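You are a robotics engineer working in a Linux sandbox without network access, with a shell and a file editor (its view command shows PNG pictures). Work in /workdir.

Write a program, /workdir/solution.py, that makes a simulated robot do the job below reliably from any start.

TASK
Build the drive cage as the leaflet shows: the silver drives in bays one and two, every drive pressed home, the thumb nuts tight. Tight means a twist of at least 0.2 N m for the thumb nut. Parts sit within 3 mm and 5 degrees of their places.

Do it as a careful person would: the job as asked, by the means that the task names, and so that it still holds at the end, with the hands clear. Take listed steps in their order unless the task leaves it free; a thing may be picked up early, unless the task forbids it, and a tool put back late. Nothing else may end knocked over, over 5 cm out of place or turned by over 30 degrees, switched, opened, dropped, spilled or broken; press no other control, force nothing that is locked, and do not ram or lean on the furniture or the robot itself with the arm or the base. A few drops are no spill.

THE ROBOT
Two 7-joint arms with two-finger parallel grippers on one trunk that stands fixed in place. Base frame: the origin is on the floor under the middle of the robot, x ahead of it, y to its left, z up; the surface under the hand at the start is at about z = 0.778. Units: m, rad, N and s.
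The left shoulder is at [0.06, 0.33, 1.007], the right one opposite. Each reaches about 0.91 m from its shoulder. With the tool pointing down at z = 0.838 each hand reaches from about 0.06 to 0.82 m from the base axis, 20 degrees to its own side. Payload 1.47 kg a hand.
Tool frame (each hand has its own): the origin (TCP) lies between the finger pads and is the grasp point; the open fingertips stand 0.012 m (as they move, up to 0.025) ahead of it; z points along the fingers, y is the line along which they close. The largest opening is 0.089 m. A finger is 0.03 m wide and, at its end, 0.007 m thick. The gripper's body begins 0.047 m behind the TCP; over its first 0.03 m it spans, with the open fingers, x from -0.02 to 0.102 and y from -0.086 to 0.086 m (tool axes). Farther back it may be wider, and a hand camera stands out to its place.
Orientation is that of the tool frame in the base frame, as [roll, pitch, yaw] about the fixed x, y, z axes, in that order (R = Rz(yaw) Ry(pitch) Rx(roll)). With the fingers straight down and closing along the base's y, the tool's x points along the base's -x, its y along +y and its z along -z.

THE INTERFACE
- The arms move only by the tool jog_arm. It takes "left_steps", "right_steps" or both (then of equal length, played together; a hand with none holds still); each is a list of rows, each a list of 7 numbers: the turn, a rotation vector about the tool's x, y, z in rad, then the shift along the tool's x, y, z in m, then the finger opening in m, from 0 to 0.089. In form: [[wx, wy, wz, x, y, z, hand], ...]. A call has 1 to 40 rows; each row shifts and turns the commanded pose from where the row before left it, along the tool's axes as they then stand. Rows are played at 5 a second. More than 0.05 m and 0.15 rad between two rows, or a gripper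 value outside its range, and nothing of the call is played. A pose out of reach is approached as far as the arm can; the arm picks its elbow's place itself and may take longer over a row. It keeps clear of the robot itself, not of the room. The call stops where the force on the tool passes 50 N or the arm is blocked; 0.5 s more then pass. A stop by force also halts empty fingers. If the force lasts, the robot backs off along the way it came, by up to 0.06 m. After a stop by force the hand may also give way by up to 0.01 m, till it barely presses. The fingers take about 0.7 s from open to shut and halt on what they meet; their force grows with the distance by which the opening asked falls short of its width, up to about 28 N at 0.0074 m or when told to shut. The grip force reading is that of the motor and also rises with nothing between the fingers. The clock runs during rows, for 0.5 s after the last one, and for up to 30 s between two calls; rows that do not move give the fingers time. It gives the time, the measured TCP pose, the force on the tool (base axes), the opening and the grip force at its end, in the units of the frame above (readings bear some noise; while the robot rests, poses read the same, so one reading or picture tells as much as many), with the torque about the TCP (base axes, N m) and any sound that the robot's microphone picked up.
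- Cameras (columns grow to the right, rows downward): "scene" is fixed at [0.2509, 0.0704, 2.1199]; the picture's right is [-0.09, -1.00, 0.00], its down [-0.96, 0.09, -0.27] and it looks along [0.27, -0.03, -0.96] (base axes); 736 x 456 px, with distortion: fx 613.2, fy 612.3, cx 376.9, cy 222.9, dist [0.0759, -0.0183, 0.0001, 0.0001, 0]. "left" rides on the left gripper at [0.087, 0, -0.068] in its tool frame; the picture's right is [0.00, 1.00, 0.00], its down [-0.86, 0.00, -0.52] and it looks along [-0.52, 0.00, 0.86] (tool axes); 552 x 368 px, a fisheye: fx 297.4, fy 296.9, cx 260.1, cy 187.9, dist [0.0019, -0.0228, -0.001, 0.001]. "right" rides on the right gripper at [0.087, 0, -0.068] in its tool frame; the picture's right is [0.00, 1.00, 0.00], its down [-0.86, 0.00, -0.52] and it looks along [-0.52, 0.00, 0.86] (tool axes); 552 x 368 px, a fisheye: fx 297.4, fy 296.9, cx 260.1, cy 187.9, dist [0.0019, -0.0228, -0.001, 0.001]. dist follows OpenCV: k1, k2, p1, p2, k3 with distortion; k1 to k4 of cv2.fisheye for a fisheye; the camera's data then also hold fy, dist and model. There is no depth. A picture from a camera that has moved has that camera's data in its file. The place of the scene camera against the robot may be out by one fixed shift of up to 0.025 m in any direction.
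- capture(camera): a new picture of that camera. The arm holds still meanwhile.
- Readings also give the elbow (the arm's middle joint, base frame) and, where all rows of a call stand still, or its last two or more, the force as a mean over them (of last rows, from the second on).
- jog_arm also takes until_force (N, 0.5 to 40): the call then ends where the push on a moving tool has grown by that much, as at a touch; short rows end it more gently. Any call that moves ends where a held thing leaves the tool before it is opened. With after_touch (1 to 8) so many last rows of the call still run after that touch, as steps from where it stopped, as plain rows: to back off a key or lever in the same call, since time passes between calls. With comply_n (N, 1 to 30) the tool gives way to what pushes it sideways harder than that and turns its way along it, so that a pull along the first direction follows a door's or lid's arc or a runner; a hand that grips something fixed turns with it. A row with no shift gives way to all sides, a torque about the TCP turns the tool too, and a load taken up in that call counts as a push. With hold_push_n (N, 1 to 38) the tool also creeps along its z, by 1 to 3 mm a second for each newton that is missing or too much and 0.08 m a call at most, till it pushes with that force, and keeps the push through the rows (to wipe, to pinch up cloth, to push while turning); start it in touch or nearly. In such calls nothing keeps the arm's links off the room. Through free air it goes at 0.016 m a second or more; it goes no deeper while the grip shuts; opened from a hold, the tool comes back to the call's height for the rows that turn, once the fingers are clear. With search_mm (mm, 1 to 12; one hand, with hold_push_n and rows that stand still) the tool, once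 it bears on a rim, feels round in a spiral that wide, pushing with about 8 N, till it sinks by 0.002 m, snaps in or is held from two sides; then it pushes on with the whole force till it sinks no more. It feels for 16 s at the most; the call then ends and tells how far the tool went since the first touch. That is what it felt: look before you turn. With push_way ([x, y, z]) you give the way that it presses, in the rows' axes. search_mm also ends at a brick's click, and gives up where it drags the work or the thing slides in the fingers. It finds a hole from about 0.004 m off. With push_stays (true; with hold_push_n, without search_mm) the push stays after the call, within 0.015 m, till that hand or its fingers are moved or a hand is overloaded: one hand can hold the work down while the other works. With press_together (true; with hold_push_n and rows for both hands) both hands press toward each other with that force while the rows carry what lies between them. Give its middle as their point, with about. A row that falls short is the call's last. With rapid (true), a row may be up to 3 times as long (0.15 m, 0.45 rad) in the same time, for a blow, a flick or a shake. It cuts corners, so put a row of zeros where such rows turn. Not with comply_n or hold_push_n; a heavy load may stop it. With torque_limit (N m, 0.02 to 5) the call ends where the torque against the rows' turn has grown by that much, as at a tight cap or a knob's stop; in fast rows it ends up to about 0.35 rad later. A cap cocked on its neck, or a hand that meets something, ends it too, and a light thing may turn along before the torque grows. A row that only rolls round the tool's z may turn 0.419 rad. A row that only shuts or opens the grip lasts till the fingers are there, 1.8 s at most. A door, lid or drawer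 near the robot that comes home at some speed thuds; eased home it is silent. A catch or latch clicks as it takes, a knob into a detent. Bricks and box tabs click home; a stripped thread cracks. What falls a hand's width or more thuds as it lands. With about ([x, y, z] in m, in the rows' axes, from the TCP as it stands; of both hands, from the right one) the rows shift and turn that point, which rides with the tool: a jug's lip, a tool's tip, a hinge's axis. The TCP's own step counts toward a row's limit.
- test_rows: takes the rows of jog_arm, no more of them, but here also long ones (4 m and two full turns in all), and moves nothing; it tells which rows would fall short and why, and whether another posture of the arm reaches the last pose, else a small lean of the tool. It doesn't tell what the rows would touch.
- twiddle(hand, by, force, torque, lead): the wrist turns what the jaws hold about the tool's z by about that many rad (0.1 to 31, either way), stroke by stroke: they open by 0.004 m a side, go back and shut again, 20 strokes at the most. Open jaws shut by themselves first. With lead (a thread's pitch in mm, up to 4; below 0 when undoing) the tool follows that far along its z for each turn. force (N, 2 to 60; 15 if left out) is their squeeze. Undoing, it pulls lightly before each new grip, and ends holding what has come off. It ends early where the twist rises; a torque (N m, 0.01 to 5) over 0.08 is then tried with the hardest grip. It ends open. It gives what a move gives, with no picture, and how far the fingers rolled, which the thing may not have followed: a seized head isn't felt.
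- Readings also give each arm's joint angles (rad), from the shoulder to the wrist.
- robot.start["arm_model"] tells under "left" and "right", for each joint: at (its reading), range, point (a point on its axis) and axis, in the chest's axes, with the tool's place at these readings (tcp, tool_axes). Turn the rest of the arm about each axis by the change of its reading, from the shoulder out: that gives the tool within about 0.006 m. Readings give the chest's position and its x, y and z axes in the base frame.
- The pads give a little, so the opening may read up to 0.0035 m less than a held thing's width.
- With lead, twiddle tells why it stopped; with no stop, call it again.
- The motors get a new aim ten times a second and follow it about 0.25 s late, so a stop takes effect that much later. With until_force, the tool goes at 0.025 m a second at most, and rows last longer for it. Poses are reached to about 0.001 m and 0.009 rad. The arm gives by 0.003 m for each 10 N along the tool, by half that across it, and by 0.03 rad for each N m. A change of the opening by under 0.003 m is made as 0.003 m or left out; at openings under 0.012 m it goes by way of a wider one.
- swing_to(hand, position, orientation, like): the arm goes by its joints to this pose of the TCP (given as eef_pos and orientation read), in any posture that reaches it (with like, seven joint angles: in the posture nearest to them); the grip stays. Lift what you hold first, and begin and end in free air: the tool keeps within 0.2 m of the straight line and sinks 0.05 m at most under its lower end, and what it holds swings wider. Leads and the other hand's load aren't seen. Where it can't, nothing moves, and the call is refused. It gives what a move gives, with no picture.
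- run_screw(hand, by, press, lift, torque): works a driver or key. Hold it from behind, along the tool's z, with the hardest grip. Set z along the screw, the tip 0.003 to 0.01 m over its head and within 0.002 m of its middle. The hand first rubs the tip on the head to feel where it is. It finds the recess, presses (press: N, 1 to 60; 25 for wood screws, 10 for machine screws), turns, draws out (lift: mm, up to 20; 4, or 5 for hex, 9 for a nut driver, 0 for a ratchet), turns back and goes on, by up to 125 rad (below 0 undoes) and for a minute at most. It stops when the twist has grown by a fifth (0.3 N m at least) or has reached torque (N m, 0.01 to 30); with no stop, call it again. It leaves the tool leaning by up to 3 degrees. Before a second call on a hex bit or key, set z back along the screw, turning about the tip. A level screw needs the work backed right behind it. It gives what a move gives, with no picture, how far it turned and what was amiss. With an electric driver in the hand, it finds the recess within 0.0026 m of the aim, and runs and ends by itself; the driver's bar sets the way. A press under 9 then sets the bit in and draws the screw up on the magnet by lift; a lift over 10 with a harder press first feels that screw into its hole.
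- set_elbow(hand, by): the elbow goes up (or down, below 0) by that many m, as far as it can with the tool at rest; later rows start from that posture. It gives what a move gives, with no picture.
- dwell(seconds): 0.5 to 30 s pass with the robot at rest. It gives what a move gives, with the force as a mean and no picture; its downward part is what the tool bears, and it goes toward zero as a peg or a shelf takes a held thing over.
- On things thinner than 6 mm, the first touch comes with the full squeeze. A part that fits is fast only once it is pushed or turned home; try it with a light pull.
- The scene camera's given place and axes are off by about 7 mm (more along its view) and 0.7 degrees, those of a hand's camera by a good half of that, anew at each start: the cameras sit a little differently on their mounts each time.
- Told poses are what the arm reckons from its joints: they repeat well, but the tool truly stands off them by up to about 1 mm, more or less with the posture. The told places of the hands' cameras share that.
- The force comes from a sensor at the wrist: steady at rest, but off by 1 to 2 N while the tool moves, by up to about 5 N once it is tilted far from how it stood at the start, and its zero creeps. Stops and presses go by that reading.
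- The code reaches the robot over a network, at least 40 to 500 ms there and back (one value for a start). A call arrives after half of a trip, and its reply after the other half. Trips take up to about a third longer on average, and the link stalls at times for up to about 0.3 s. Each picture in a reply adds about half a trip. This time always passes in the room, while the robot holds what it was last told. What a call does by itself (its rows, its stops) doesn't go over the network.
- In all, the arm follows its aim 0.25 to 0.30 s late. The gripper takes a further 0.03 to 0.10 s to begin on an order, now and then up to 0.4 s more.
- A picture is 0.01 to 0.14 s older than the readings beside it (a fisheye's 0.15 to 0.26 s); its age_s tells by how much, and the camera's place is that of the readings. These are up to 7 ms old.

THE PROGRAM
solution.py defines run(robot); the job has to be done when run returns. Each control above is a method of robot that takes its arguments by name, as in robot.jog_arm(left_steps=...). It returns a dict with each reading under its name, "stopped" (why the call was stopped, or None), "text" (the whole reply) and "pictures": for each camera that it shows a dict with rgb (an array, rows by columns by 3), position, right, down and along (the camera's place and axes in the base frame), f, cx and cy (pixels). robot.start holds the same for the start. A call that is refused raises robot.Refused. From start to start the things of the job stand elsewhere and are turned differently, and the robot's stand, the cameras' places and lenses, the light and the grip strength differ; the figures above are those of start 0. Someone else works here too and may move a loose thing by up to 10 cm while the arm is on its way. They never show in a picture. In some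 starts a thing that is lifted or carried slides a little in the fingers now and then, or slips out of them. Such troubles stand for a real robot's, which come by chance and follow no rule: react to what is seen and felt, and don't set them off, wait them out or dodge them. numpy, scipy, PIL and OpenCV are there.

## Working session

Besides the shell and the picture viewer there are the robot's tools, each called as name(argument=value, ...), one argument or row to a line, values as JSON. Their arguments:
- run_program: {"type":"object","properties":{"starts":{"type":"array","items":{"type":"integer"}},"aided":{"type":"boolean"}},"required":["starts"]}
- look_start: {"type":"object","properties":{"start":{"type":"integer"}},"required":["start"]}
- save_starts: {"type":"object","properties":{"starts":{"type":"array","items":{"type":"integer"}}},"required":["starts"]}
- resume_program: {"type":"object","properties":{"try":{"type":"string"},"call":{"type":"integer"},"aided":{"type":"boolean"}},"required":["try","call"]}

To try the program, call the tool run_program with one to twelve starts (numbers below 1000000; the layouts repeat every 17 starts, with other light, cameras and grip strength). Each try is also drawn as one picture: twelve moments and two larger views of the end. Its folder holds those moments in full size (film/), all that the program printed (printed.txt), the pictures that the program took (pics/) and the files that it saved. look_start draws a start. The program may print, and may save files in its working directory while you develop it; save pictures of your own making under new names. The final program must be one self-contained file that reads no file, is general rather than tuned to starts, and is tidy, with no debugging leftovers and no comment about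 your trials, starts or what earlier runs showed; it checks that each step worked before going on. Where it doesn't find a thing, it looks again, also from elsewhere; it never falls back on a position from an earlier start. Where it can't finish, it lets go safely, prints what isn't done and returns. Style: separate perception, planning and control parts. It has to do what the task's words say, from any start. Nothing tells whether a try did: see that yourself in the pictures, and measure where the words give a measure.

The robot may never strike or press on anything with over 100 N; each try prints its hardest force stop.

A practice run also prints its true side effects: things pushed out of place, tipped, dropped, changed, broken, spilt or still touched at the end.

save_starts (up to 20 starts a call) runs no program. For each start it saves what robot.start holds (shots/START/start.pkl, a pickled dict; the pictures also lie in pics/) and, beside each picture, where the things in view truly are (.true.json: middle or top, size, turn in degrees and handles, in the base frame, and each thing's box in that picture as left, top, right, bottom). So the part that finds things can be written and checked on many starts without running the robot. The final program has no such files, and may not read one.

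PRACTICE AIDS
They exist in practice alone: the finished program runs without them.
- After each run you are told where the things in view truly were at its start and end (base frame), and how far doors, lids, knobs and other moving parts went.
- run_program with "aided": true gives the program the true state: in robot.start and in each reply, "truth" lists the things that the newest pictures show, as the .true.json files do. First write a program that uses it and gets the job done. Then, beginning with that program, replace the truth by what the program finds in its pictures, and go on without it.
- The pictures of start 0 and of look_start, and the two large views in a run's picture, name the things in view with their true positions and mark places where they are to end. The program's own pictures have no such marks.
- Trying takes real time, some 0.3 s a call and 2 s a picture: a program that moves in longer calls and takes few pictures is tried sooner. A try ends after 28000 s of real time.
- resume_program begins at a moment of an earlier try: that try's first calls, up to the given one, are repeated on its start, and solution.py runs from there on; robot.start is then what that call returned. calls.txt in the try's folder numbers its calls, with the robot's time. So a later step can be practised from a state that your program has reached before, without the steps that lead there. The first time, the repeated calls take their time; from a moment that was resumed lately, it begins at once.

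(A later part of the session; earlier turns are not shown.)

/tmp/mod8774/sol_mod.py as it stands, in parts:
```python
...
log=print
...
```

```bash
cd /workdir; cat > dev/ev2.sh <<'EOF'
#!/bin/bash
# dev/ev2.sh run start from to
awk -v a=$3 -v b=$4 '{n=substr($1,2)+0; if(n>=a&&n<=b) print}' runs/$1_start$2/log.txt | grep -vE "  move |straighten|no way|sync|  way " | sed -E 's/ yaw / y/g; s/ tilt / t/g; s/array//g; s/[ ]+/ /g; s/ [0-9]+s\]/]/; s/.(middle|truth).,//g; s/; the commanded.*//' | cut -c1-150
EOF
chmod +x dev/ev2.sh; dev/ev2.sh 040 2 46 200; echo; n=$(grep -m1 "black drive slipped" runs/040_start6/log.txt | sed -E 's/\[([0-9]+).*/\1/'); dev/ev2.sh 040 6 $((n-10)) $((n+130)) | head -40
```

```text
[48] confirm floor 0.59 [-0.3 -0.3 -0. -0.1 0. -0.1]
[49] at [0. 0.3 0.6] False
[51] grip floor 4.8999999999999995 [0.2 0.2 0.4]
[53] STOP stopped in row 22 (left hand): the held thing left the tool
[53] TROUBLE the floor slipped out of the left hand
[108] LOCATE floor (388.2,75.9,46.5) y-90.2 t0.2 14
[108] hint floor (547.4,37.7,-0.0) y-90.1 t0.0 0.05
[108] search 45 (428.2,47.9,0.0) y-70.7 t0.0 0.25
[175] LOCATE floor (428.4,47.8,0.0) y-71.0 t0.0 28
[175] hint floor (428.4,47.8,0.0) y-71.2 t0.0 0.26
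[175] search 45 (428.4,47.8,-0.0) y-71.2 t0.0 0.26

[445] touch 1.2 [-0.1 -0.5 1.1] []
[446] heard: snap
[446] press -0.2 [-7.7 6.2 29.8] ['heard: snap']
[448] confirm floor 0.58 [-0.3 0.8 0.2 -0. 0. 0. ]
[448] PART black drive left (615.0,294.9,109.0) y0.2 t180.0 14.8 26.8 False
[450] confirm black drive 0.57 [ 0.1 0.2 0.1 0. -0. 0. ]
[451] at [ 0.1 -0.1 -0.1] False
[453] grip black drive 14.9 [-0.5 -0.5 0.4]
[454] STOP stopped in row 9 (left hand): the held thing left the tool
[454] TROUBLE the black drive slipped out of the left hand
[492] LOCATE black drive (615.3,295.2,45.7) y-89.9 t0.1 11
[492] confirm floor 0.61 [ 1. 0.2 -0.3 -0.1 -0.1 -0.3]
[492] hint black drive (413.5,12.3,24.8) y-95.3 t17.2 0.26
[492] search 216 (710.4,190.6,7.6) y168.1 t90.4 0.17
[492] search 2256 (770.4,217.4,32.5) y-9.4 t87.7 0.38
[492] search 4608 (438.2,276.9,22.4) y-173.9 t93.6 0.45
[492] search 3780 (445.4,242.1,18.2) y-4.1 t78.8 0.27
[492] FOUND black drive (438.4,277.1,20.3) y-161.1 t92.0 ( ([488.4, 277.1, 18.5]),  (([612., 296., 57.]), -90.0, 5))
[492] PART black drive left (456.6,277.4,44.4) y-0.0 t177.9 70.0 82.0 True
[497] confirm black drive 0.45 [ 0.9 0.8 0.5 -0.1 0. 0. ]
[498] at [ 0.3 -0.4 3.2] True
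[500] grip black drive 59.5 [-1.2 2.4 5. ]
[502] TROUBLE the black drive was missed by the fingers
[538] LOCATE black drive (438.9,277.9,19.4) y-161.4 t92.0 11
[538] confirm floor 0.62 [-0.1 -1. -0.2 -0.1 0. -0.1]
[538] hint black drive (438.2,276.6,22.4) y168.9 t93.1 0.38
[538] search 216 (482.6,118.3,34.1) y89.3 t89.4 0.24
[538] search 2256 (661.2,194.2,32.8) y177.9 t86.0 0.19
[538] search 4608 (314.8,408.3,127.7) y127.9 t90.2 0.00
[538] search 1260 (544.9,309.4,47.9) y5.5 t100.9 0.17
[567] LOCATE black drive (438.1,276.5,22.4) y178.9 t93.2 22
[567] confirm floor 0.61 [-0.1 0. 0. 0. -0. -0. ]
[567] hint black drive (438.1,276.6,18.9) y-131.4 t90.7 0.38
[567] search 216 (483.7,124.4,36.0) y85.2 t91.2 0.11
[567] search 2256 (686.6,167.5,31.5) y0.6 t88.3 0.21
[567] search 4608 (538.2,277.1,17.2) y-145.1 t88.7 0.38
[567] search 1260 (439.7,278.9,24.2) y-82.6 t88.4 0.27
[567] FOUND black drive (438.2,277.0,19.3) y-147.0 t91.3 ( ([488.2, 277. , 18.2]),  (([612., 296., 57.]), -90.0, 5))
[567] TROUBLE neither hand can take the black drive where it lies
[567] TROUBLE neither hand can take the black drive where it lies
```

```bash
cd /workdir && n=$(grep "TEST DROP black" runs/040_start10/log.txt | tail -1 | sed -E 's/\[([0-9]+).*/\1/'); dev/ev2.sh 040 10 $n $((n+110)) | head -30; echo; dev/ev2.sh 040 10 50 230 | grep -E "PART|TROUBLE|FOUND|held|line up|lower|search|STOP" | head -50
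```

```text
[829] TEST DROP black drive 26 31 (419.9,12.1,137.5) y-90.7 t0.1
[830] heard: thud
[830] TROUBLE the black drive was let fall as a test
[885] LOCATE black drive (378.1,12.3,137.2) y-90.8 t0.2 14
[885] confirm floor 0.55 [ 0.8 -0.2 -0.1 0. -0. -0.1]
[885] hint black drive (357.8,3.4,14.1) y-91.8 t4.4 0.28
[885] search 216 (470.0,11.3,34.4) y-90.7 t90.1 0.68
[885] FOUND black drive (470.0,11.2,35.0) y-90.7 t90.0 ( ([520. , 10.6, 35. ]),  (([520., 11., 35.]), -90.0, 90))
[885] PART black drive right (520.0,10.6,48.6) y-0.7 t180.0 14.8 26.8 False
[888] confirm black drive 0.76 [-0.2 0.3 -0.3 -0. -0.1 0. ]
[889] at [ 0.4 0.1 -0.3] False
[891] grip black drive 14.7 [-0.5 1.2 -0.6]
[892] HAND OVER (550.0,-9.6,99.6) y90.0 t135.0 (550.0,38.9,128.9) y90.0 t135.0
[896] elbow right 1.3 [-0.1 0.5 0.6 1.9 0.6 0.7 -1.4]
[904] confirm black drive 0.20 [ 1.2 -2.1 -0.2 -1.4 -0.4 -1.5]
[904] TROUBLE the black drive is not where it was
[904] HAND OVER (550.0,-9.6,99.6) y90.0 t135.0 (550.0,38.9,128.9) y90.0 t135.0
[909] confirm black drive 0.16 [ 0.3 -2. -0.4 -1.6 0. -0.6]
[909] TROUBLE the black drive is not where it was
[909] HAND OVER (550.0,-9.6,99.6) y90.0 t135.0 (550.0,38.9,128.9) y90.0 t135.0
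[914] confirm black drive 0.14 [-0.6 -1.1 -0.2 -0.6 0.5 -0.3]
[914] TROUBLE the black drive is not where it was
[914] HAND OVER (550.0,-9.6,99.6) y90.0 t135.0 (550.0,38.9,128.9) y90.0 t135.0
[919] confirm black drive 0.18 [ 0.4 -3.1 -0.3 -2. 0. -1. ]
[919] TROUBLE the black drive is not where it was
[919] HAND OVER (550.0,-9.6,99.6) y90.0 t135.0 (550.0,38.9,128.9) y90.0 t135.0
[925] confirm black drive 0.20 [ 1.3 -3.1 -0.2 -1.8 -0.5 -1.5]
[925] TROUBLE the black drive is not where it was
[925] HAND OVER (550.0,-9.6,99.6) y90.0 t135.0 (550.0,38.9,128.9) y90.0 t135.0
[930] confirm black drive 0.19 [ 0.8 -2.5 -0.4 -1.5 -0.2 -1.2]

[65] PART backplane right (690.3,10.0,42.0) y-0.0 t165.0 3.2 15.2 False
[72] STOP stopped in row 30 (right hand): the held thing left the tool
[72] TROUBLE the backplane slipped out of the right hand
[139] FOUND backplane (357.8,28.0,9.1) y89.5 t18.0 ( ([356.3, 28. , 13.8]),  (([374., 28., 20.]), -90.0, 18))
[141] PART backplane left (356.5,28.1,39.1) y179.6 t162.0 3.2 15.2 False
[153] held [0.28 0.73] [ 0.1 0.1 -1.4 -0.4 -0. 0.1] [ 0.9 -0.4 -0.3 0. -0.1 -0. ] [ 0.4 0.5 -0.1 -0. 0. 0. ]
[153] line up [-0.8 -0. 15.6 -0.4 0.6 -0.2]
[156] held [0.32 0.73] [ -0. -13.9 0.6 -6.2 0. -0.1] [ 0.1 0.3 0. 0. -0.1 0. ] [ 0.6 0.4 -0.4 -0. 0.1 0. ]
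[156] line up [10.5 -0.3 -0.1 -0. 6.3 -0.3]
[159] held [0.51 0.72] [ 0. -3.8 -0.9 6.4 -0. -0.2] [-0.3 0. 0. -0. 0.1 -0. ] [ 0.5 0.4 -0.3 0. 0. 0. ]
[159] line up [ 7.7 0.2 1.3 0.2 -6.4 0.1]
[162] held [0.49 0.74] [-0. -0.1 -0.1 0.1 -0. 0. ] [ 0.3 0. -0. -0. 0.1 -0. ] [ 0.9 0.5 -0.5 0. 0. -0. ]
[162] line up [ 0.3 0.5 -0.1 0.3 -0.1 0. ]
[164] lower backplane 16.2 12.0 [-0.1 0.4 0.1] True
[165] search 16.4
[166] lower backplane 17.9 20.0 [-0.2 0.6 -0.2] False
[168] held [0.52 0.76] [-0.1 -0. 0.1 -0.1 -0. -0. ] [-0. 0.1 0.5 0. -0. 0.1] [ 0.6 0.4 -0.9 0. 0. -0. ]
[168] line up [-0.4 3.5 -2.5 -0.1 0.1 0.1]
[171] held [0.51 0.73] [-0. -0. -0. -0.2 0. 0. ] [ 0. 0. -0.3 -0.1 0.1 -0.1] [ 0.9 0.4 -0.7 0. 0. -0. ]
[171] line up [-0.3 0.5 -1.7 0.1 0.3 1. ]
[174] held [0.52 0.74] [-0. 0.1 0.1 0. -0. 0. ] [-0.1 -0.3 -0.1 -0. -0. -0.1] [ 0.8 0.7 -0.7 0. 0. 0. ]
[174] line up [-0.1 0.6 0.5 -0.1 -0.3 0. ]
[176] lower backplane 16.3 12.0 [-0.3 0.9 0. ] True
[177] search 16.1
[178] lower backplane 17.4 20.0 [-0.2 0.6 -0.4] False
[180] held [0.51 0.75] [ 0. 0. 0.1 0.1 -0. -0.1] [0.1 0.8 0.7 0.1 0. 0.1] [ 0.8 0.2 -1.1 0. 0. 0. ]
[180] line up [ 0.4 4.1 -3.2 -0.1 -0.2 -0.2]
[183] held [0.52 0.75] [ 0. -0.1 -0.1 -0. -0. 0. ] [-0.1 -0.6 -0.5 -0. 0. -0. ] [ 0.8 0.6 -0.6 0. 0. -0. ]
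[183] line up [-0.9 0.2 -2.2 -0. 0.1 1.1]
[186] held [0.51 0.74] [ 0. 0.1 0. 0.1 -0. -0. ] [ 0. 0.2 -0.1 -0. -0. 0. ] [ 0.9 0.3 -0.6 0. 0. -0. ]
[186] line up [ 0.5 0.1 0.1 -0.1 -0.1 0.1]
[188] lower backplane 16.3 12.0 [-0.3 0.7 0.1] True
[189] search 16.0
[190] lower backplane 17.7 20.0 [-0.1 0.4 -0.5] False
[190] TROUBLE the backplane does not go in
[193] held [0.51 0.72] [-0.1 -0. -0. 0.2 0. 0.2] [-0.2 -0.3 -0.1 -0. -0. -0. ] [ 0.5 0.5 -0.3 0. 0.1 0. ]
[193] line up [-0. 0.7 16.4 -0.1 0.1 1.2]
[196] held [0.51 0.74] [-0. -0. 0. -0.2 0. -0. ] [ 0.1 -0.3 0.3 -0.1 0. -0. ] [ 0.5 0.8 -0.6 0. 0. 0. ]
[196] line up [-0.5 -0.6 -0. -0.1 0.4 0.2]
[198] lower backplane 16.0 12.0 [-0.3 0.9 0.4] True
[199] search 16.1
[200] lower backplane 17.5 20.0 [-0.1 0.7 -0.7] False
[202] held [0.5 0.74] [ 0.1 0. 0.1 -0. -0. -0.1] [0.2 0.5 0. 0.1 0. 0.1] [ 0.9 0.5 -0.7 0. 0. -0. ]
[202] line up [ 0.1 2.9 -2.5 -0.1 0.1 -0.1]
[205] held [0.51 0.73] [ 0. -0.1 0. -0.1 -0. -0. ] [-0.1 -0.3 -0.2 -0. -0. -0.1] [ 0.7 0.7 -0.4 0. 0. 0. ]
[205] line up [-0.4 0.8 -2.7 -0.1 0.2 0.9]
[207] lower backplane 16.1 12.0 [0.1 0.6 0.4] True
[208] search 16.1
[209] lower backplane 17.4 20.0 [-0.1 0.5 -0.8] False
[211] held [0.49 0.75] [-0. -0.1 0. 0.3 -0. -0. ] [-0.1 0. 0.1 0. -0. 0.1] [ 0.6 0.5 -0.5 -0. 0. -0. ]
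```

```bash
cd /workdir; ls; wc -l src/*.py
```

```text
dev
pics
runs
shots
solution.py
src
start0
   171 src/00_geometry.py
   314 src/10_models.py
   316 src/20_perception.py
   319 src/30_finding.py
   272 src/40_planning.py
   325 src/50_choices.py
   133 src/60_control.py
   393 src/80_job.py
  2243 total
```

```bash
cd /workdir; cat src/00_geometry.py src/10_models.py
```

```text
"""Builds the five-bay drive cage with two arms and their hand cameras.

Lengths are in mm, with z measured from the table top; poses are 4 x 4 matrices.
The parts of this file: geometry, models, perception, planning, control, the job.
"""
import contextlib
import itertools
from collections import Counter

import cv2
import numpy as np
from scipy.spatial.transform import Rotation

TABLE_HEIGHT = 778.0
X, Y, Z = np.eye(3)


class Trouble(Exception):
    """A step could not be done, or did not work."""


class Lost(Trouble):
    """A thing is not where it was thought to be."""

    def __init__(self, thing, how):
        super().__init__(f"the {thing.name} {how}")
        self.thing = thing


# ----------------------------------------------------------------------------
# Geometry
# ----------------------------------------------------------------------------

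def make_pose(rotation=np.eye(3), position=(0, 0, 0)):
    pose = np.eye(4)
    pose[:3, :3], pose[:3, 3] = rotation, position
    return pose


def shift(x=0.0, y=0.0, z=0.0):
    return make_pose(position=(x, y, z))


def rotation_of(vector):
    return cv2.Rodrigues(np.array(vector, float))[0]


def turn(axis, degrees):
    return make_pose(rotation_of(axis * np.radians(degrees)))


def nudge(change):
    """The pose given by three shifts and a rotation vector."""
    return make_pose(rotation_of(change[3:]), change[:3])


def inverse(pose):
    return make_pose(pose[:3, :3].T, -pose[:3, 3] @ pose[:3, :3])


def apply(pose, points):
    return np.asarray(points) @ pose[:3, :3].T + pose[:3, 3]


def unit(vectors):
    return vectors / np.maximum(np.linalg.norm(vectors, axis=-1, keepdims=True), 1e-9)


def difference(start, end):
    """The shift and rotation vector that lead from one pose to another, in the first one's axes."""
    step = inverse(start) @ end
    return np.r_[step[:3, 3], Rotation.from_matrix(step[:3, :3]).as_rotvec()]


def apart(first, second):
    """How far two poses differ, in mm and degrees."""
    change = difference(first, second)
    return np.linalg.norm(change[:3]), np.degrees(np.linalg.norm(change[3:]))


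def yaw_of(pose):
    return np.degrees(np.arctan2(pose[1, 0], pose[0, 0]))


def tilt_of(pose):
    return np.degrees(np.arccos(np.clip(pose[2, 2], -1, 1)))


def at_height(pose, height):
    return shift(z=height - pose[2, 3]) @ pose


def raised(pose, height):
    return shift(z=height) @ pose


def drawn_back(pose, distance):
    return pose @ shift(z=-distance)


def spins(step, span=360):
    """Turns about the vertical, so many degrees apart."""
    return [turn(Z, yaw) for yaw in np.arange(0, span, step)]


def tool_pose(position, heading=0.0):
    """Fingers down, and the camera side toward the heading."""
    return shift(*position) @ turn(Z, heading) @ turn(X, 180)


class Boxes:
    """A set of boxes, each with a pose and three half sizes."""

    CORNERS = np.array(list(itertools.product((-1, 1), repeat=3)))

    def __init__(self, poses=(), halves=()):
        self.poses = np.reshape(poses, (-1, 4, 4))
        self.halves = np.reshape(halves, (-1, 3))

    @staticmethod
    def spanning(*spans):
        """Boxes along the axes, each given as its x, y and z ranges."""
        spans = np.sort(np.array(spans, float), axis=2)
        return Boxes([shift(*middle) for middle in spans.mean(2)], np.diff(spans, axis=2) / 2)

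    def __add__(self, other):
        return Boxes(np.r_[self.poses, other.poses], np.r_[self.halves, other.halves])

    def moved(self, poses):
        """The boxes at one pose, or at each of several."""
        poses = np.reshape(poses, (-1, 1, 4, 4))
        return Boxes(poses @ self.poses, np.tile(self.halves, (len(poses), 1)))

    def grown(self, margin):
        return Boxes(self.poses, np.maximum(self.halves + margin, 0.05))

    def corners(self):
        local = self.halves[:, None] * self.CORNERS
        return local @ self.poses[:, :3, :3].transpose(0, 2, 1) + self.poses[:, None, :3, 3]

    def local(self, points):
        """The points in each box's frame, as boxes by axes by points."""
        return self.poses[:, :3, :3].transpose(0, 2, 1) @ (np.reshape(points, (-1, 3)).T - self.poses[:, :3, 3:])

    def distances(self, points):
        """From each box to each point."""
        return np.linalg.norm(np.maximum(np.abs(self.local(points)) - self.halves[..., None], 0), axis=1)

    def hide(self, eye, points):
        """Which of the points lie behind a box as seen from the eye."""
        start = self.local(eye)
        way = self.local(points) - start
        way[np.abs(way) < 1e-9] = 1e-9
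        middle, reach = -start / way, self.halves[..., None] / np.abs(way)
        enter, leave = (middle - reach).max(1), (middle + reach).min(1)
        return ((enter < leave) & (enter > 0) & (enter < 1)).any(0)

    def gap(self, other, enough=40.0):
        """The clearance to other boxes by separating axes; below zero they overlap."""
        theirs, mine = np.nonzero(other.distances(self.poses[:, :3, 3]) < np.linalg.norm(self.halves, axis=1) + enough)
        if not len(mine):
            return enough
        first = self.poses[mine, :3, :3].transpose(0, 2, 1)
        second = other.poses[theirs, :3, :3].transpose(0, 2, 1)
        crossed = np.cross(first[:, :, None], second[:, None]).reshape(-1, 9, 3)
        axes = np.concatenate([first, second, unit(crossed + 1e-6 * first[:, :1])], axis=1)
        extents = np.concatenate([first * self.halves[mine, :, None],
                                  second * other.halves[theirs, :, None]], axis=1)
        between = other.poses[theirs, :3, 3:] - self.poses[mine, :3, 3:]
        gaps = np.abs(axes @ between)[..., 0] - np.abs(axes @ extents.transpose(0, 2, 1)).sum(2)
        return min(enough, gaps.max(1).min())


# ----------------------------------------------------------------------------
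# Models: what the parts, the racks and the gripper measure
# ----------------------------------------------------------------------------

class Shape:
    """Boxes that fill it, boxes that enclose it, and samples along the edges that show in a picture.

    A sample holds a point, its tangent, the normals of the two faces that meet there,
    and a radius if it stands for the outline of a round post.
    """

    def __init__(self, spacing=6.0):
        self.spacing = spacing
        self.boxes = self.hull = Boxes()
        self.samples = np.zeros((0, 13))

    def solid(self, *spans, rounding=0.0):
        self.hull += Boxes.spanning(spans)
        self.boxes += Boxes.spanning(spans).grown(-rounding * (X + Y))

    def line(self, start, end, face, other_face=None, radius=0.0):
        start, end = np.array(start, float), np.array(end, float)
        count = max(1, round(np.linalg.norm(end - start) / self.spacing))
        points = start + (np.arange(count)[:, None] + 0.5) / count * (end - start)
        rest = np.r_[unit(end - start), face, face if other_face is None else other_face, radius]
        self.samples = np.r_[self.samples, np.c_[points, np.tile(rest, (count, 1))]]

    def block(self, *spans, hidden=(), corner=0.0):
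        """A solid box with its edges, but for those along the hidden axes."""
        self.solid(*spans)
        spans = np.sort(np.array(spans, float), axis=1)
        for along, i, j in itertools.product(range(3), (0, 1), (0, 1)):
            first, second = (along + 1) % 3, (along + 2) % 3
            ends = np.zeros((2, 3))
            ends[:, along] = spans[along] + [corner, -corner]
            ends[:, first], ends[:, second] = spans[first, i], spans[second, j]
            if along not in hidden and ends[1, along] - ends[0, along] > 2.5:
                self.line(*ends, np.eye(3)[first] * (2 * i - 1), np.eye(3)[second] * (2 * j - 1))

    def plate(self, x, y, thickness, corner=0.0):
        self.solid((-x, x), (-y, y), (0, thickness))
        self.mark((0, 0, thickness), x * X, y * Y, Z, corner)
        self.mark((0, 0, 0), x * X, y * Y, -Z, corner)

    def mark(self, centre, across, along, face, corner=0.0):
        """A rectangle on a face, given by its two half sides."""
        for side, run in ((across, along), (along, across)):
            run = run - corner * unit(run)
            for middle in (centre + side, centre - side):
                self.line(middle - run, middle + run, face)

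    def hole(self, centre, radius, axis, length):
        for face in (axis, -axis):
            self.ring(centre + face * length / 2, radius, face)

    def ring(self, centre, radius, face, rim=False):
        """A circle on a face: a hole, or with rim the end of a cylinder."""
        across = np.roll(face, 1)
        count = max(8, 4 * round(np.pi * radius / self.spacing))
        for angle in np.arange(count) * 2 * np.pi / count:
            out = across * np.cos(angle) + np.cross(face, across) * np.sin(angle)
            point, tangent = np.array(centre) + radius * out, np.cross(face, out)
            self.line(point - 0.1 * tangent, point + 0.1 * tangent, face, out if rim else face)

    def post(self, x, y, bottom, top, radius):
        self.solid((x - radius, x + radius), (y - radius, y + radius), (bottom, top), rounding=0.3 * radius)
        for side in (-radius, radius):
            self.line((x, y, bottom + 1), (x, y, top - 1), 0 * Z, radius=side)

    def joined(self, other, pose):
        whole = Shape()
        whole.boxes, whole.hull = self.boxes + other.boxes.moved(pose), self.hull + other.hull.moved(pose)
        samples = other.samples.copy()
        samples[:, :12] = (samples[:, :12].reshape(-1, 3) @ pose[:3, :3].T).reshape(-1, 12)
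        samples[:, :3] += pose[:3, 3]
        whole.samples = np.r_[self.samples, samples]
        return whole

    def middle(self):
        corners = self.hull.corners().reshape(-1, 3)
        return (corners.min(0) + corners.max(0)) / 2

    def outline(self, pose, eye):
        """The samples' points and tangents at a pose, and which of them face the eye."""
        eye = apply(inverse(pose), eye)
        points, tangents, face, other_face = (self.samples[:, i:i + 3] for i in (0, 3, 6, 9))
        radius = self.samples[:, 12:]
        sight = unit(eye - points)
        facing = np.maximum((face * sight).sum(1), (other_face * sight).sum(1)) > 0.12
        facing = (facing | (radius[:, 0] != 0)) & (np.abs((tangents * sight).sum(1)) < 0.96)
        points = points + radius * unit(np.cross(tangents, sight))
        return apply(pose, points), tangents @ pose[:3, :3].T, facing


BAYS = (-40, -20, 0, 20, 40)
GROOVES = (-50, -30, -10, 10, 30, 50)
RODS = tuple(itertools.product((-66, 66), (-42, 42)))
ROD_TOP = 130.0


def floor_shape():
    shape = Shape()
    shape.plate(76, 58, 4.8)
    for x, y in RODS:
        shape.post(x, y, 5, 115, 2.15)
        shape.post(x, y, 115, ROD_TOP, 2.5)
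    for x, y in itertools.product((-52, 52), (-22, 22)):
        shape.ring((x, y, 9.6), 4.5, Z, rim=True)
    for x in (-52, 52):
        shape.post(x, 22, 10, 16, 1.5)
    return shape


def backplane_shape():
    shape = Shape()
    shape.plate(58, 29, 1.3)
    for x in BAYS:
        shape.mark((x, -8.5, 2.2), 4.1 * X, 19 * Y, Z)
        shape.mark((x, 20.5, 4.2), 3.5 * X, 4.5 * Y, Z)
        shape.solid((x - 1.5, x + 1.5), (-24, 8), (1.3, 10))
    for x in (-52, 52):
        shape.hole((x, 22, 0.65), 1.85, Z, 1.3)
    return shape


def wall_shape():
    shape = Shape()
    shape.block((-59.5, 59.5), (-1, 3.8), (0, 110), hidden=(2,))
    for x in (-66, 66):
        shape.block((x - 6.3, x + 6.3), (-6.4, 6.4), (0, 110))
        shape.hole((x, 0, 55), 2.8, Z, 110)
    for x, z, (y, face) in itertools.product(BAYS, (30, 58, 86), ((-1, -Y), (3.8, Y))):
        shape.mark((x, y, z), 3.6 * X, 10 * Z, face, corner=2.5)
    ribs = [((x - 15, x + 15), (3.8, 6.4), (14, 94)) for x in (-40, 0, 40)]
    shape.hull += Boxes.spanning(*ribs, ((-59.5, 59.5), (3.8, 6.4), (0, 14)))
    return shape


def divider_shape():
    shape = Shape(5.0)
    shape.block((-1.5, 1.5), (-38, 38), (0, 80))
    for y, z in itertools.product((-20, 0, 20), (17, 40)):
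        shape.hole((0, y, z), 5.5, X, 3)
    return shape


def drive_shape():
    shape = Shape(5.0)
    shape.block((-7.4, 7.4), (-35, 35), (0, 100))
    shape.mark((0, -14, 100), 5 * X, 15.2 * Y, Z)
    shape.mark((7.4, 0, 53), 28 * Y, 38 * Z, X)
    return shape


def wall_markings():
    """Finer lines that tell which way round a wall is: its ribs, and the ends of its slots."""
    shape = Shape()
    for x, side in itertools.product(GROOVES, (-2, 2)):
        shape.line((x + side, 6.4, 18), (x + side, 6.4, 90), Y)
    shape.spacing = 1.5
    for x, z, (y, face) in itertools.product(BAYS, (20, 40, 48, 68, 76, 96), ((-1, -Y), (3.8, Y))):
        shape.line((x - 1.5, y, z), (x + 1.5, y, z), face)
    return shape


def drive_markings():
    """The same for a drive: its bar code, and the print on its top."""
    shape = Shape(2.0)
    for y in range(-18, 19, 4):
        shape.line((7.4, y, 23), (7.4, y, 31), X)
    for x in (-2.8, 2.8):
        shape.line((x, -26, 100), (x, -2, 100), Z)
    return shape


def cover_shape():
    shape = Shape()
    shape.plate(76, 52, 3, corner=5)
    shape.block((-34.3, 34.3), (-5.8, 5.8), (18, 27.3))
    for x in (-30.2, 30.2):
        shape.block((x - 4.1, x + 4.1), (-5.8, 5.8), (3, 18), hidden=(0, 1))
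    for x, y in RODS:
        shape.hole((x, y, 1.5), 2.75, Z, 3)
    for x, y, (z, face) in itertools.product(BAYS, (-24, 24), ((0, -Z), (3, Z))):
        shape.mark((x, y, z), 3.75 * X, 9.5 * Y, face, corner=3)
    return shape


def nut_shape():
    shape = Shape()
    shape.post(0, 0, 4, 14, 12.6)
    shape.solid((-5.5, 5.5), (-5.5, 5.5), (0, 4), rounding=1.5)
    shape.ring((0, 0, 14), 12.6, Z, rim=True)
    shape.ring((0, 0, 4), 12.6, -Z, rim=True)
    shape.ring((0, 0, 0), 5.5, -Z, rim=True)
    shape.hole((0, 0, 7), 2.6, Z, 14)
    return shape


def rack_shape(length, width, height):
    shape = Shape(8.0)
    shape.block((-length / 2, length / 2), (-width / 2, width / 2), (0, height))
    return shape


def stand_shape():
    """The block under the backplane, which hides it: room is left all round for where it may be."""
    shape = Shape()
    shape.hull = Boxes.spanning(((-48, 48), (-26, 26), (0, 10)))
    return shape


def leaflet_shape():
    board = Shape(12.0)
    board.block((-210, 210), (0, 3), (0, 297))
    return Shape().joined(board, turn(X, -30))


def fingertip(opening):
    """How far the fingertips stand ahead of the tool's origin."""
    return np.sqrt(54 ** 2 - (opening / 2 - 9) ** 2) - 29


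def finger_shape(opening):
    """The edges of the open finger pads that stand out against the table."""
    shape, tip = Shape(2.5), fingertip(opening)
    for side in (-1, 1):
        inner, outer = side * opening / 2, side * (opening / 2 + 6.8)
        shape.line((-12, inner, tip), (12, inner, tip), X)
        shape.line((-15, inner, tip - 3), (-15, inner, tip - 28), X)
        shape.line((14.5, inner + 2 * side, tip - 0.3), (14.5, outer - side, tip - 0.3), X)
        shape.line((15, outer, tip - 2), (15, outer, tip - 12), X)
    return shape


def hand_boxes(opening):
    """The gripper with its camera and wrist, in the tool frame."""
    tip, knuckle = fingertip(opening), np.interp(opening, (0, 20, 50, 89), (50, 61, 74, 86))
    spans = [((-24, 31), (-50, 50), (-80, -45)), ((-38, 38), (-50, 50), (-150, -70)),
             ((-58, -33), (-25, 25), (-122, -78)), ((74, 111), (-16, 16), (-104, -60)),
             ((37, 90), (-16, 16), (-135, -85)), ((-42, 42), (-42, 42), (-295, -150))]
    for side in (-1, 1):
        inner = side * opening / 2
        spans += [((-15, 15), (inner, inner + 7 * side), (tip - 7, tip)),
                  ((-15, 15), (inner, inner + 12 * side), (tip - 40, tip - 7)),
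                  ((-15, 15), (inner, inner + 24 * side), (tip - 60, tip - 36)),
                  ((-13, 13), (inner, side * knuckle), (-85, tip - 52))]
    return Boxes.spanning(*spans)


HALF_TURN = turn(Z, 180)


class Grip:
    """Where the tool sits on a part, and how thick the part is between the fingers."""

    def __init__(self, pose, width, play=12, shallow=False):
        self.pose, self.width, self.shallow = pose, width, shallow
        self.opening = min(width + play, 89)


class Kind:
    """A sort of part: its shape, the turns that leave it the same, and how it is held and fitted.

    Heights are those of its underside over the table: at entry it first meets the cage, and
    once down to engaged it is guided. It is pressed home at a point on its top, with a force in N.
    """

    def __init__(self, shape, symmetries, grip, entry=0, engaged=0, press=None, force=0, leans=(0, -15, 15, -28, 28)):
        self.shape, self.symmetries, self.grip, self.leans = shape, symmetries, grip, leans
        self.entry, self.engaged, self.press, self.force = entry, engaged, press, force


# A nut stands on its collar, lies on its top, or stands on its rim.
NUT_STANCES = [shift(), shift(z=14) @ turn(X, 180)] + [shift(z=12.6) @ spin @ turn(X, 90) @ shift(z=-9) for spin in spins(12)]

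# Slanting grips on a nut that lies on its top or on its rim, which leave room to get it upright.
NUT_SLANTS = [Grip(shift(z=13) @ turn(Y, 45) @ shift(15, 0, -fingertip(25)), 25),
              Grip(shift(0.5, 0, 9) @ turn(Y, 135) @ shift(z=-fingertip(25)), 25)]

DRIVE = Kind(drive_shape(), spins(360), Grip(tool_pose((0, 0, 105), 90), 14.8), 116, 90, (0, 0, 100), 30)
KINDS = {
    "floor": Kind(floor_shape(), spins(360), None),
    "backplane": Kind(backplane_shape(), spins(360), Grip(tool_pose((0, -8, 29), 90), 3.2), 16, 14, (0, -2, 10), 18),
    "wall": Kind(wall_shape(), spins(360), Grip(tool_pose((0, 2.7, 88)), 7.2), 130, 110, (0, 1.4, 110), 8),
    "divider": Kind(divider_shape(), spins(180), Grip(tool_pose((0, 0, 84), 90), 2.9), 116, 88, (0, 0, 80), 5),
    "silver drive": DRIVE,
    "black drive": DRIVE,
    "cover": Kind(cover_shape(), spins(180), Grip(tool_pose((0, 0, 31)), 11.5), 130, 125, (0, 0, 29.5), 10),
    "nut": Kind(nut_shape(), spins(30), Grip(tool_pose((0, 0, 27)), 25), 130, 127),
}

MARKINGS = {KINDS["wall"].shape: wall_markings(), DRIVE.shape: drive_markings()}

# The leaflet's steps: each part with its place in the frame of the cage's floor.
LEAFLET = [
    ("backplane", shift(z=10)),
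    ("wall", shift(0, 42, 6) @ HALF_TURN),
    ("wall", shift(0, -42, 6)),
    *[("divider", shift(x, 0, 20)) for x in GROOVES],
    *[("silver drive", shift(x, 0, 15)) for x in BAYS[:2]],
    *[("black drive", shift(x, 0, 15)) for x in BAYS[2:]],
    ("cover", shift(z=116)),
    *[("nut", shift(x, y, 119)) for x, y in RODS],
]

# The racks: their sizes, and what stands in their slots.
RACKS = {
    "wall rack": ((166, 88, 24), "wall", [shift(0, -26, 4), shift(0, 26, 4) @ HALF_TURN]),
    "divider rack": ((212, 94, 24), "divider", [shift(36 * slot - 90, 0, 4) for slot in range(6)]),
    "drive rack": ((226, 92, 29), "black drive", [shift(46 * slot - 92, 0, 4) for slot in range(5)]),
}
```

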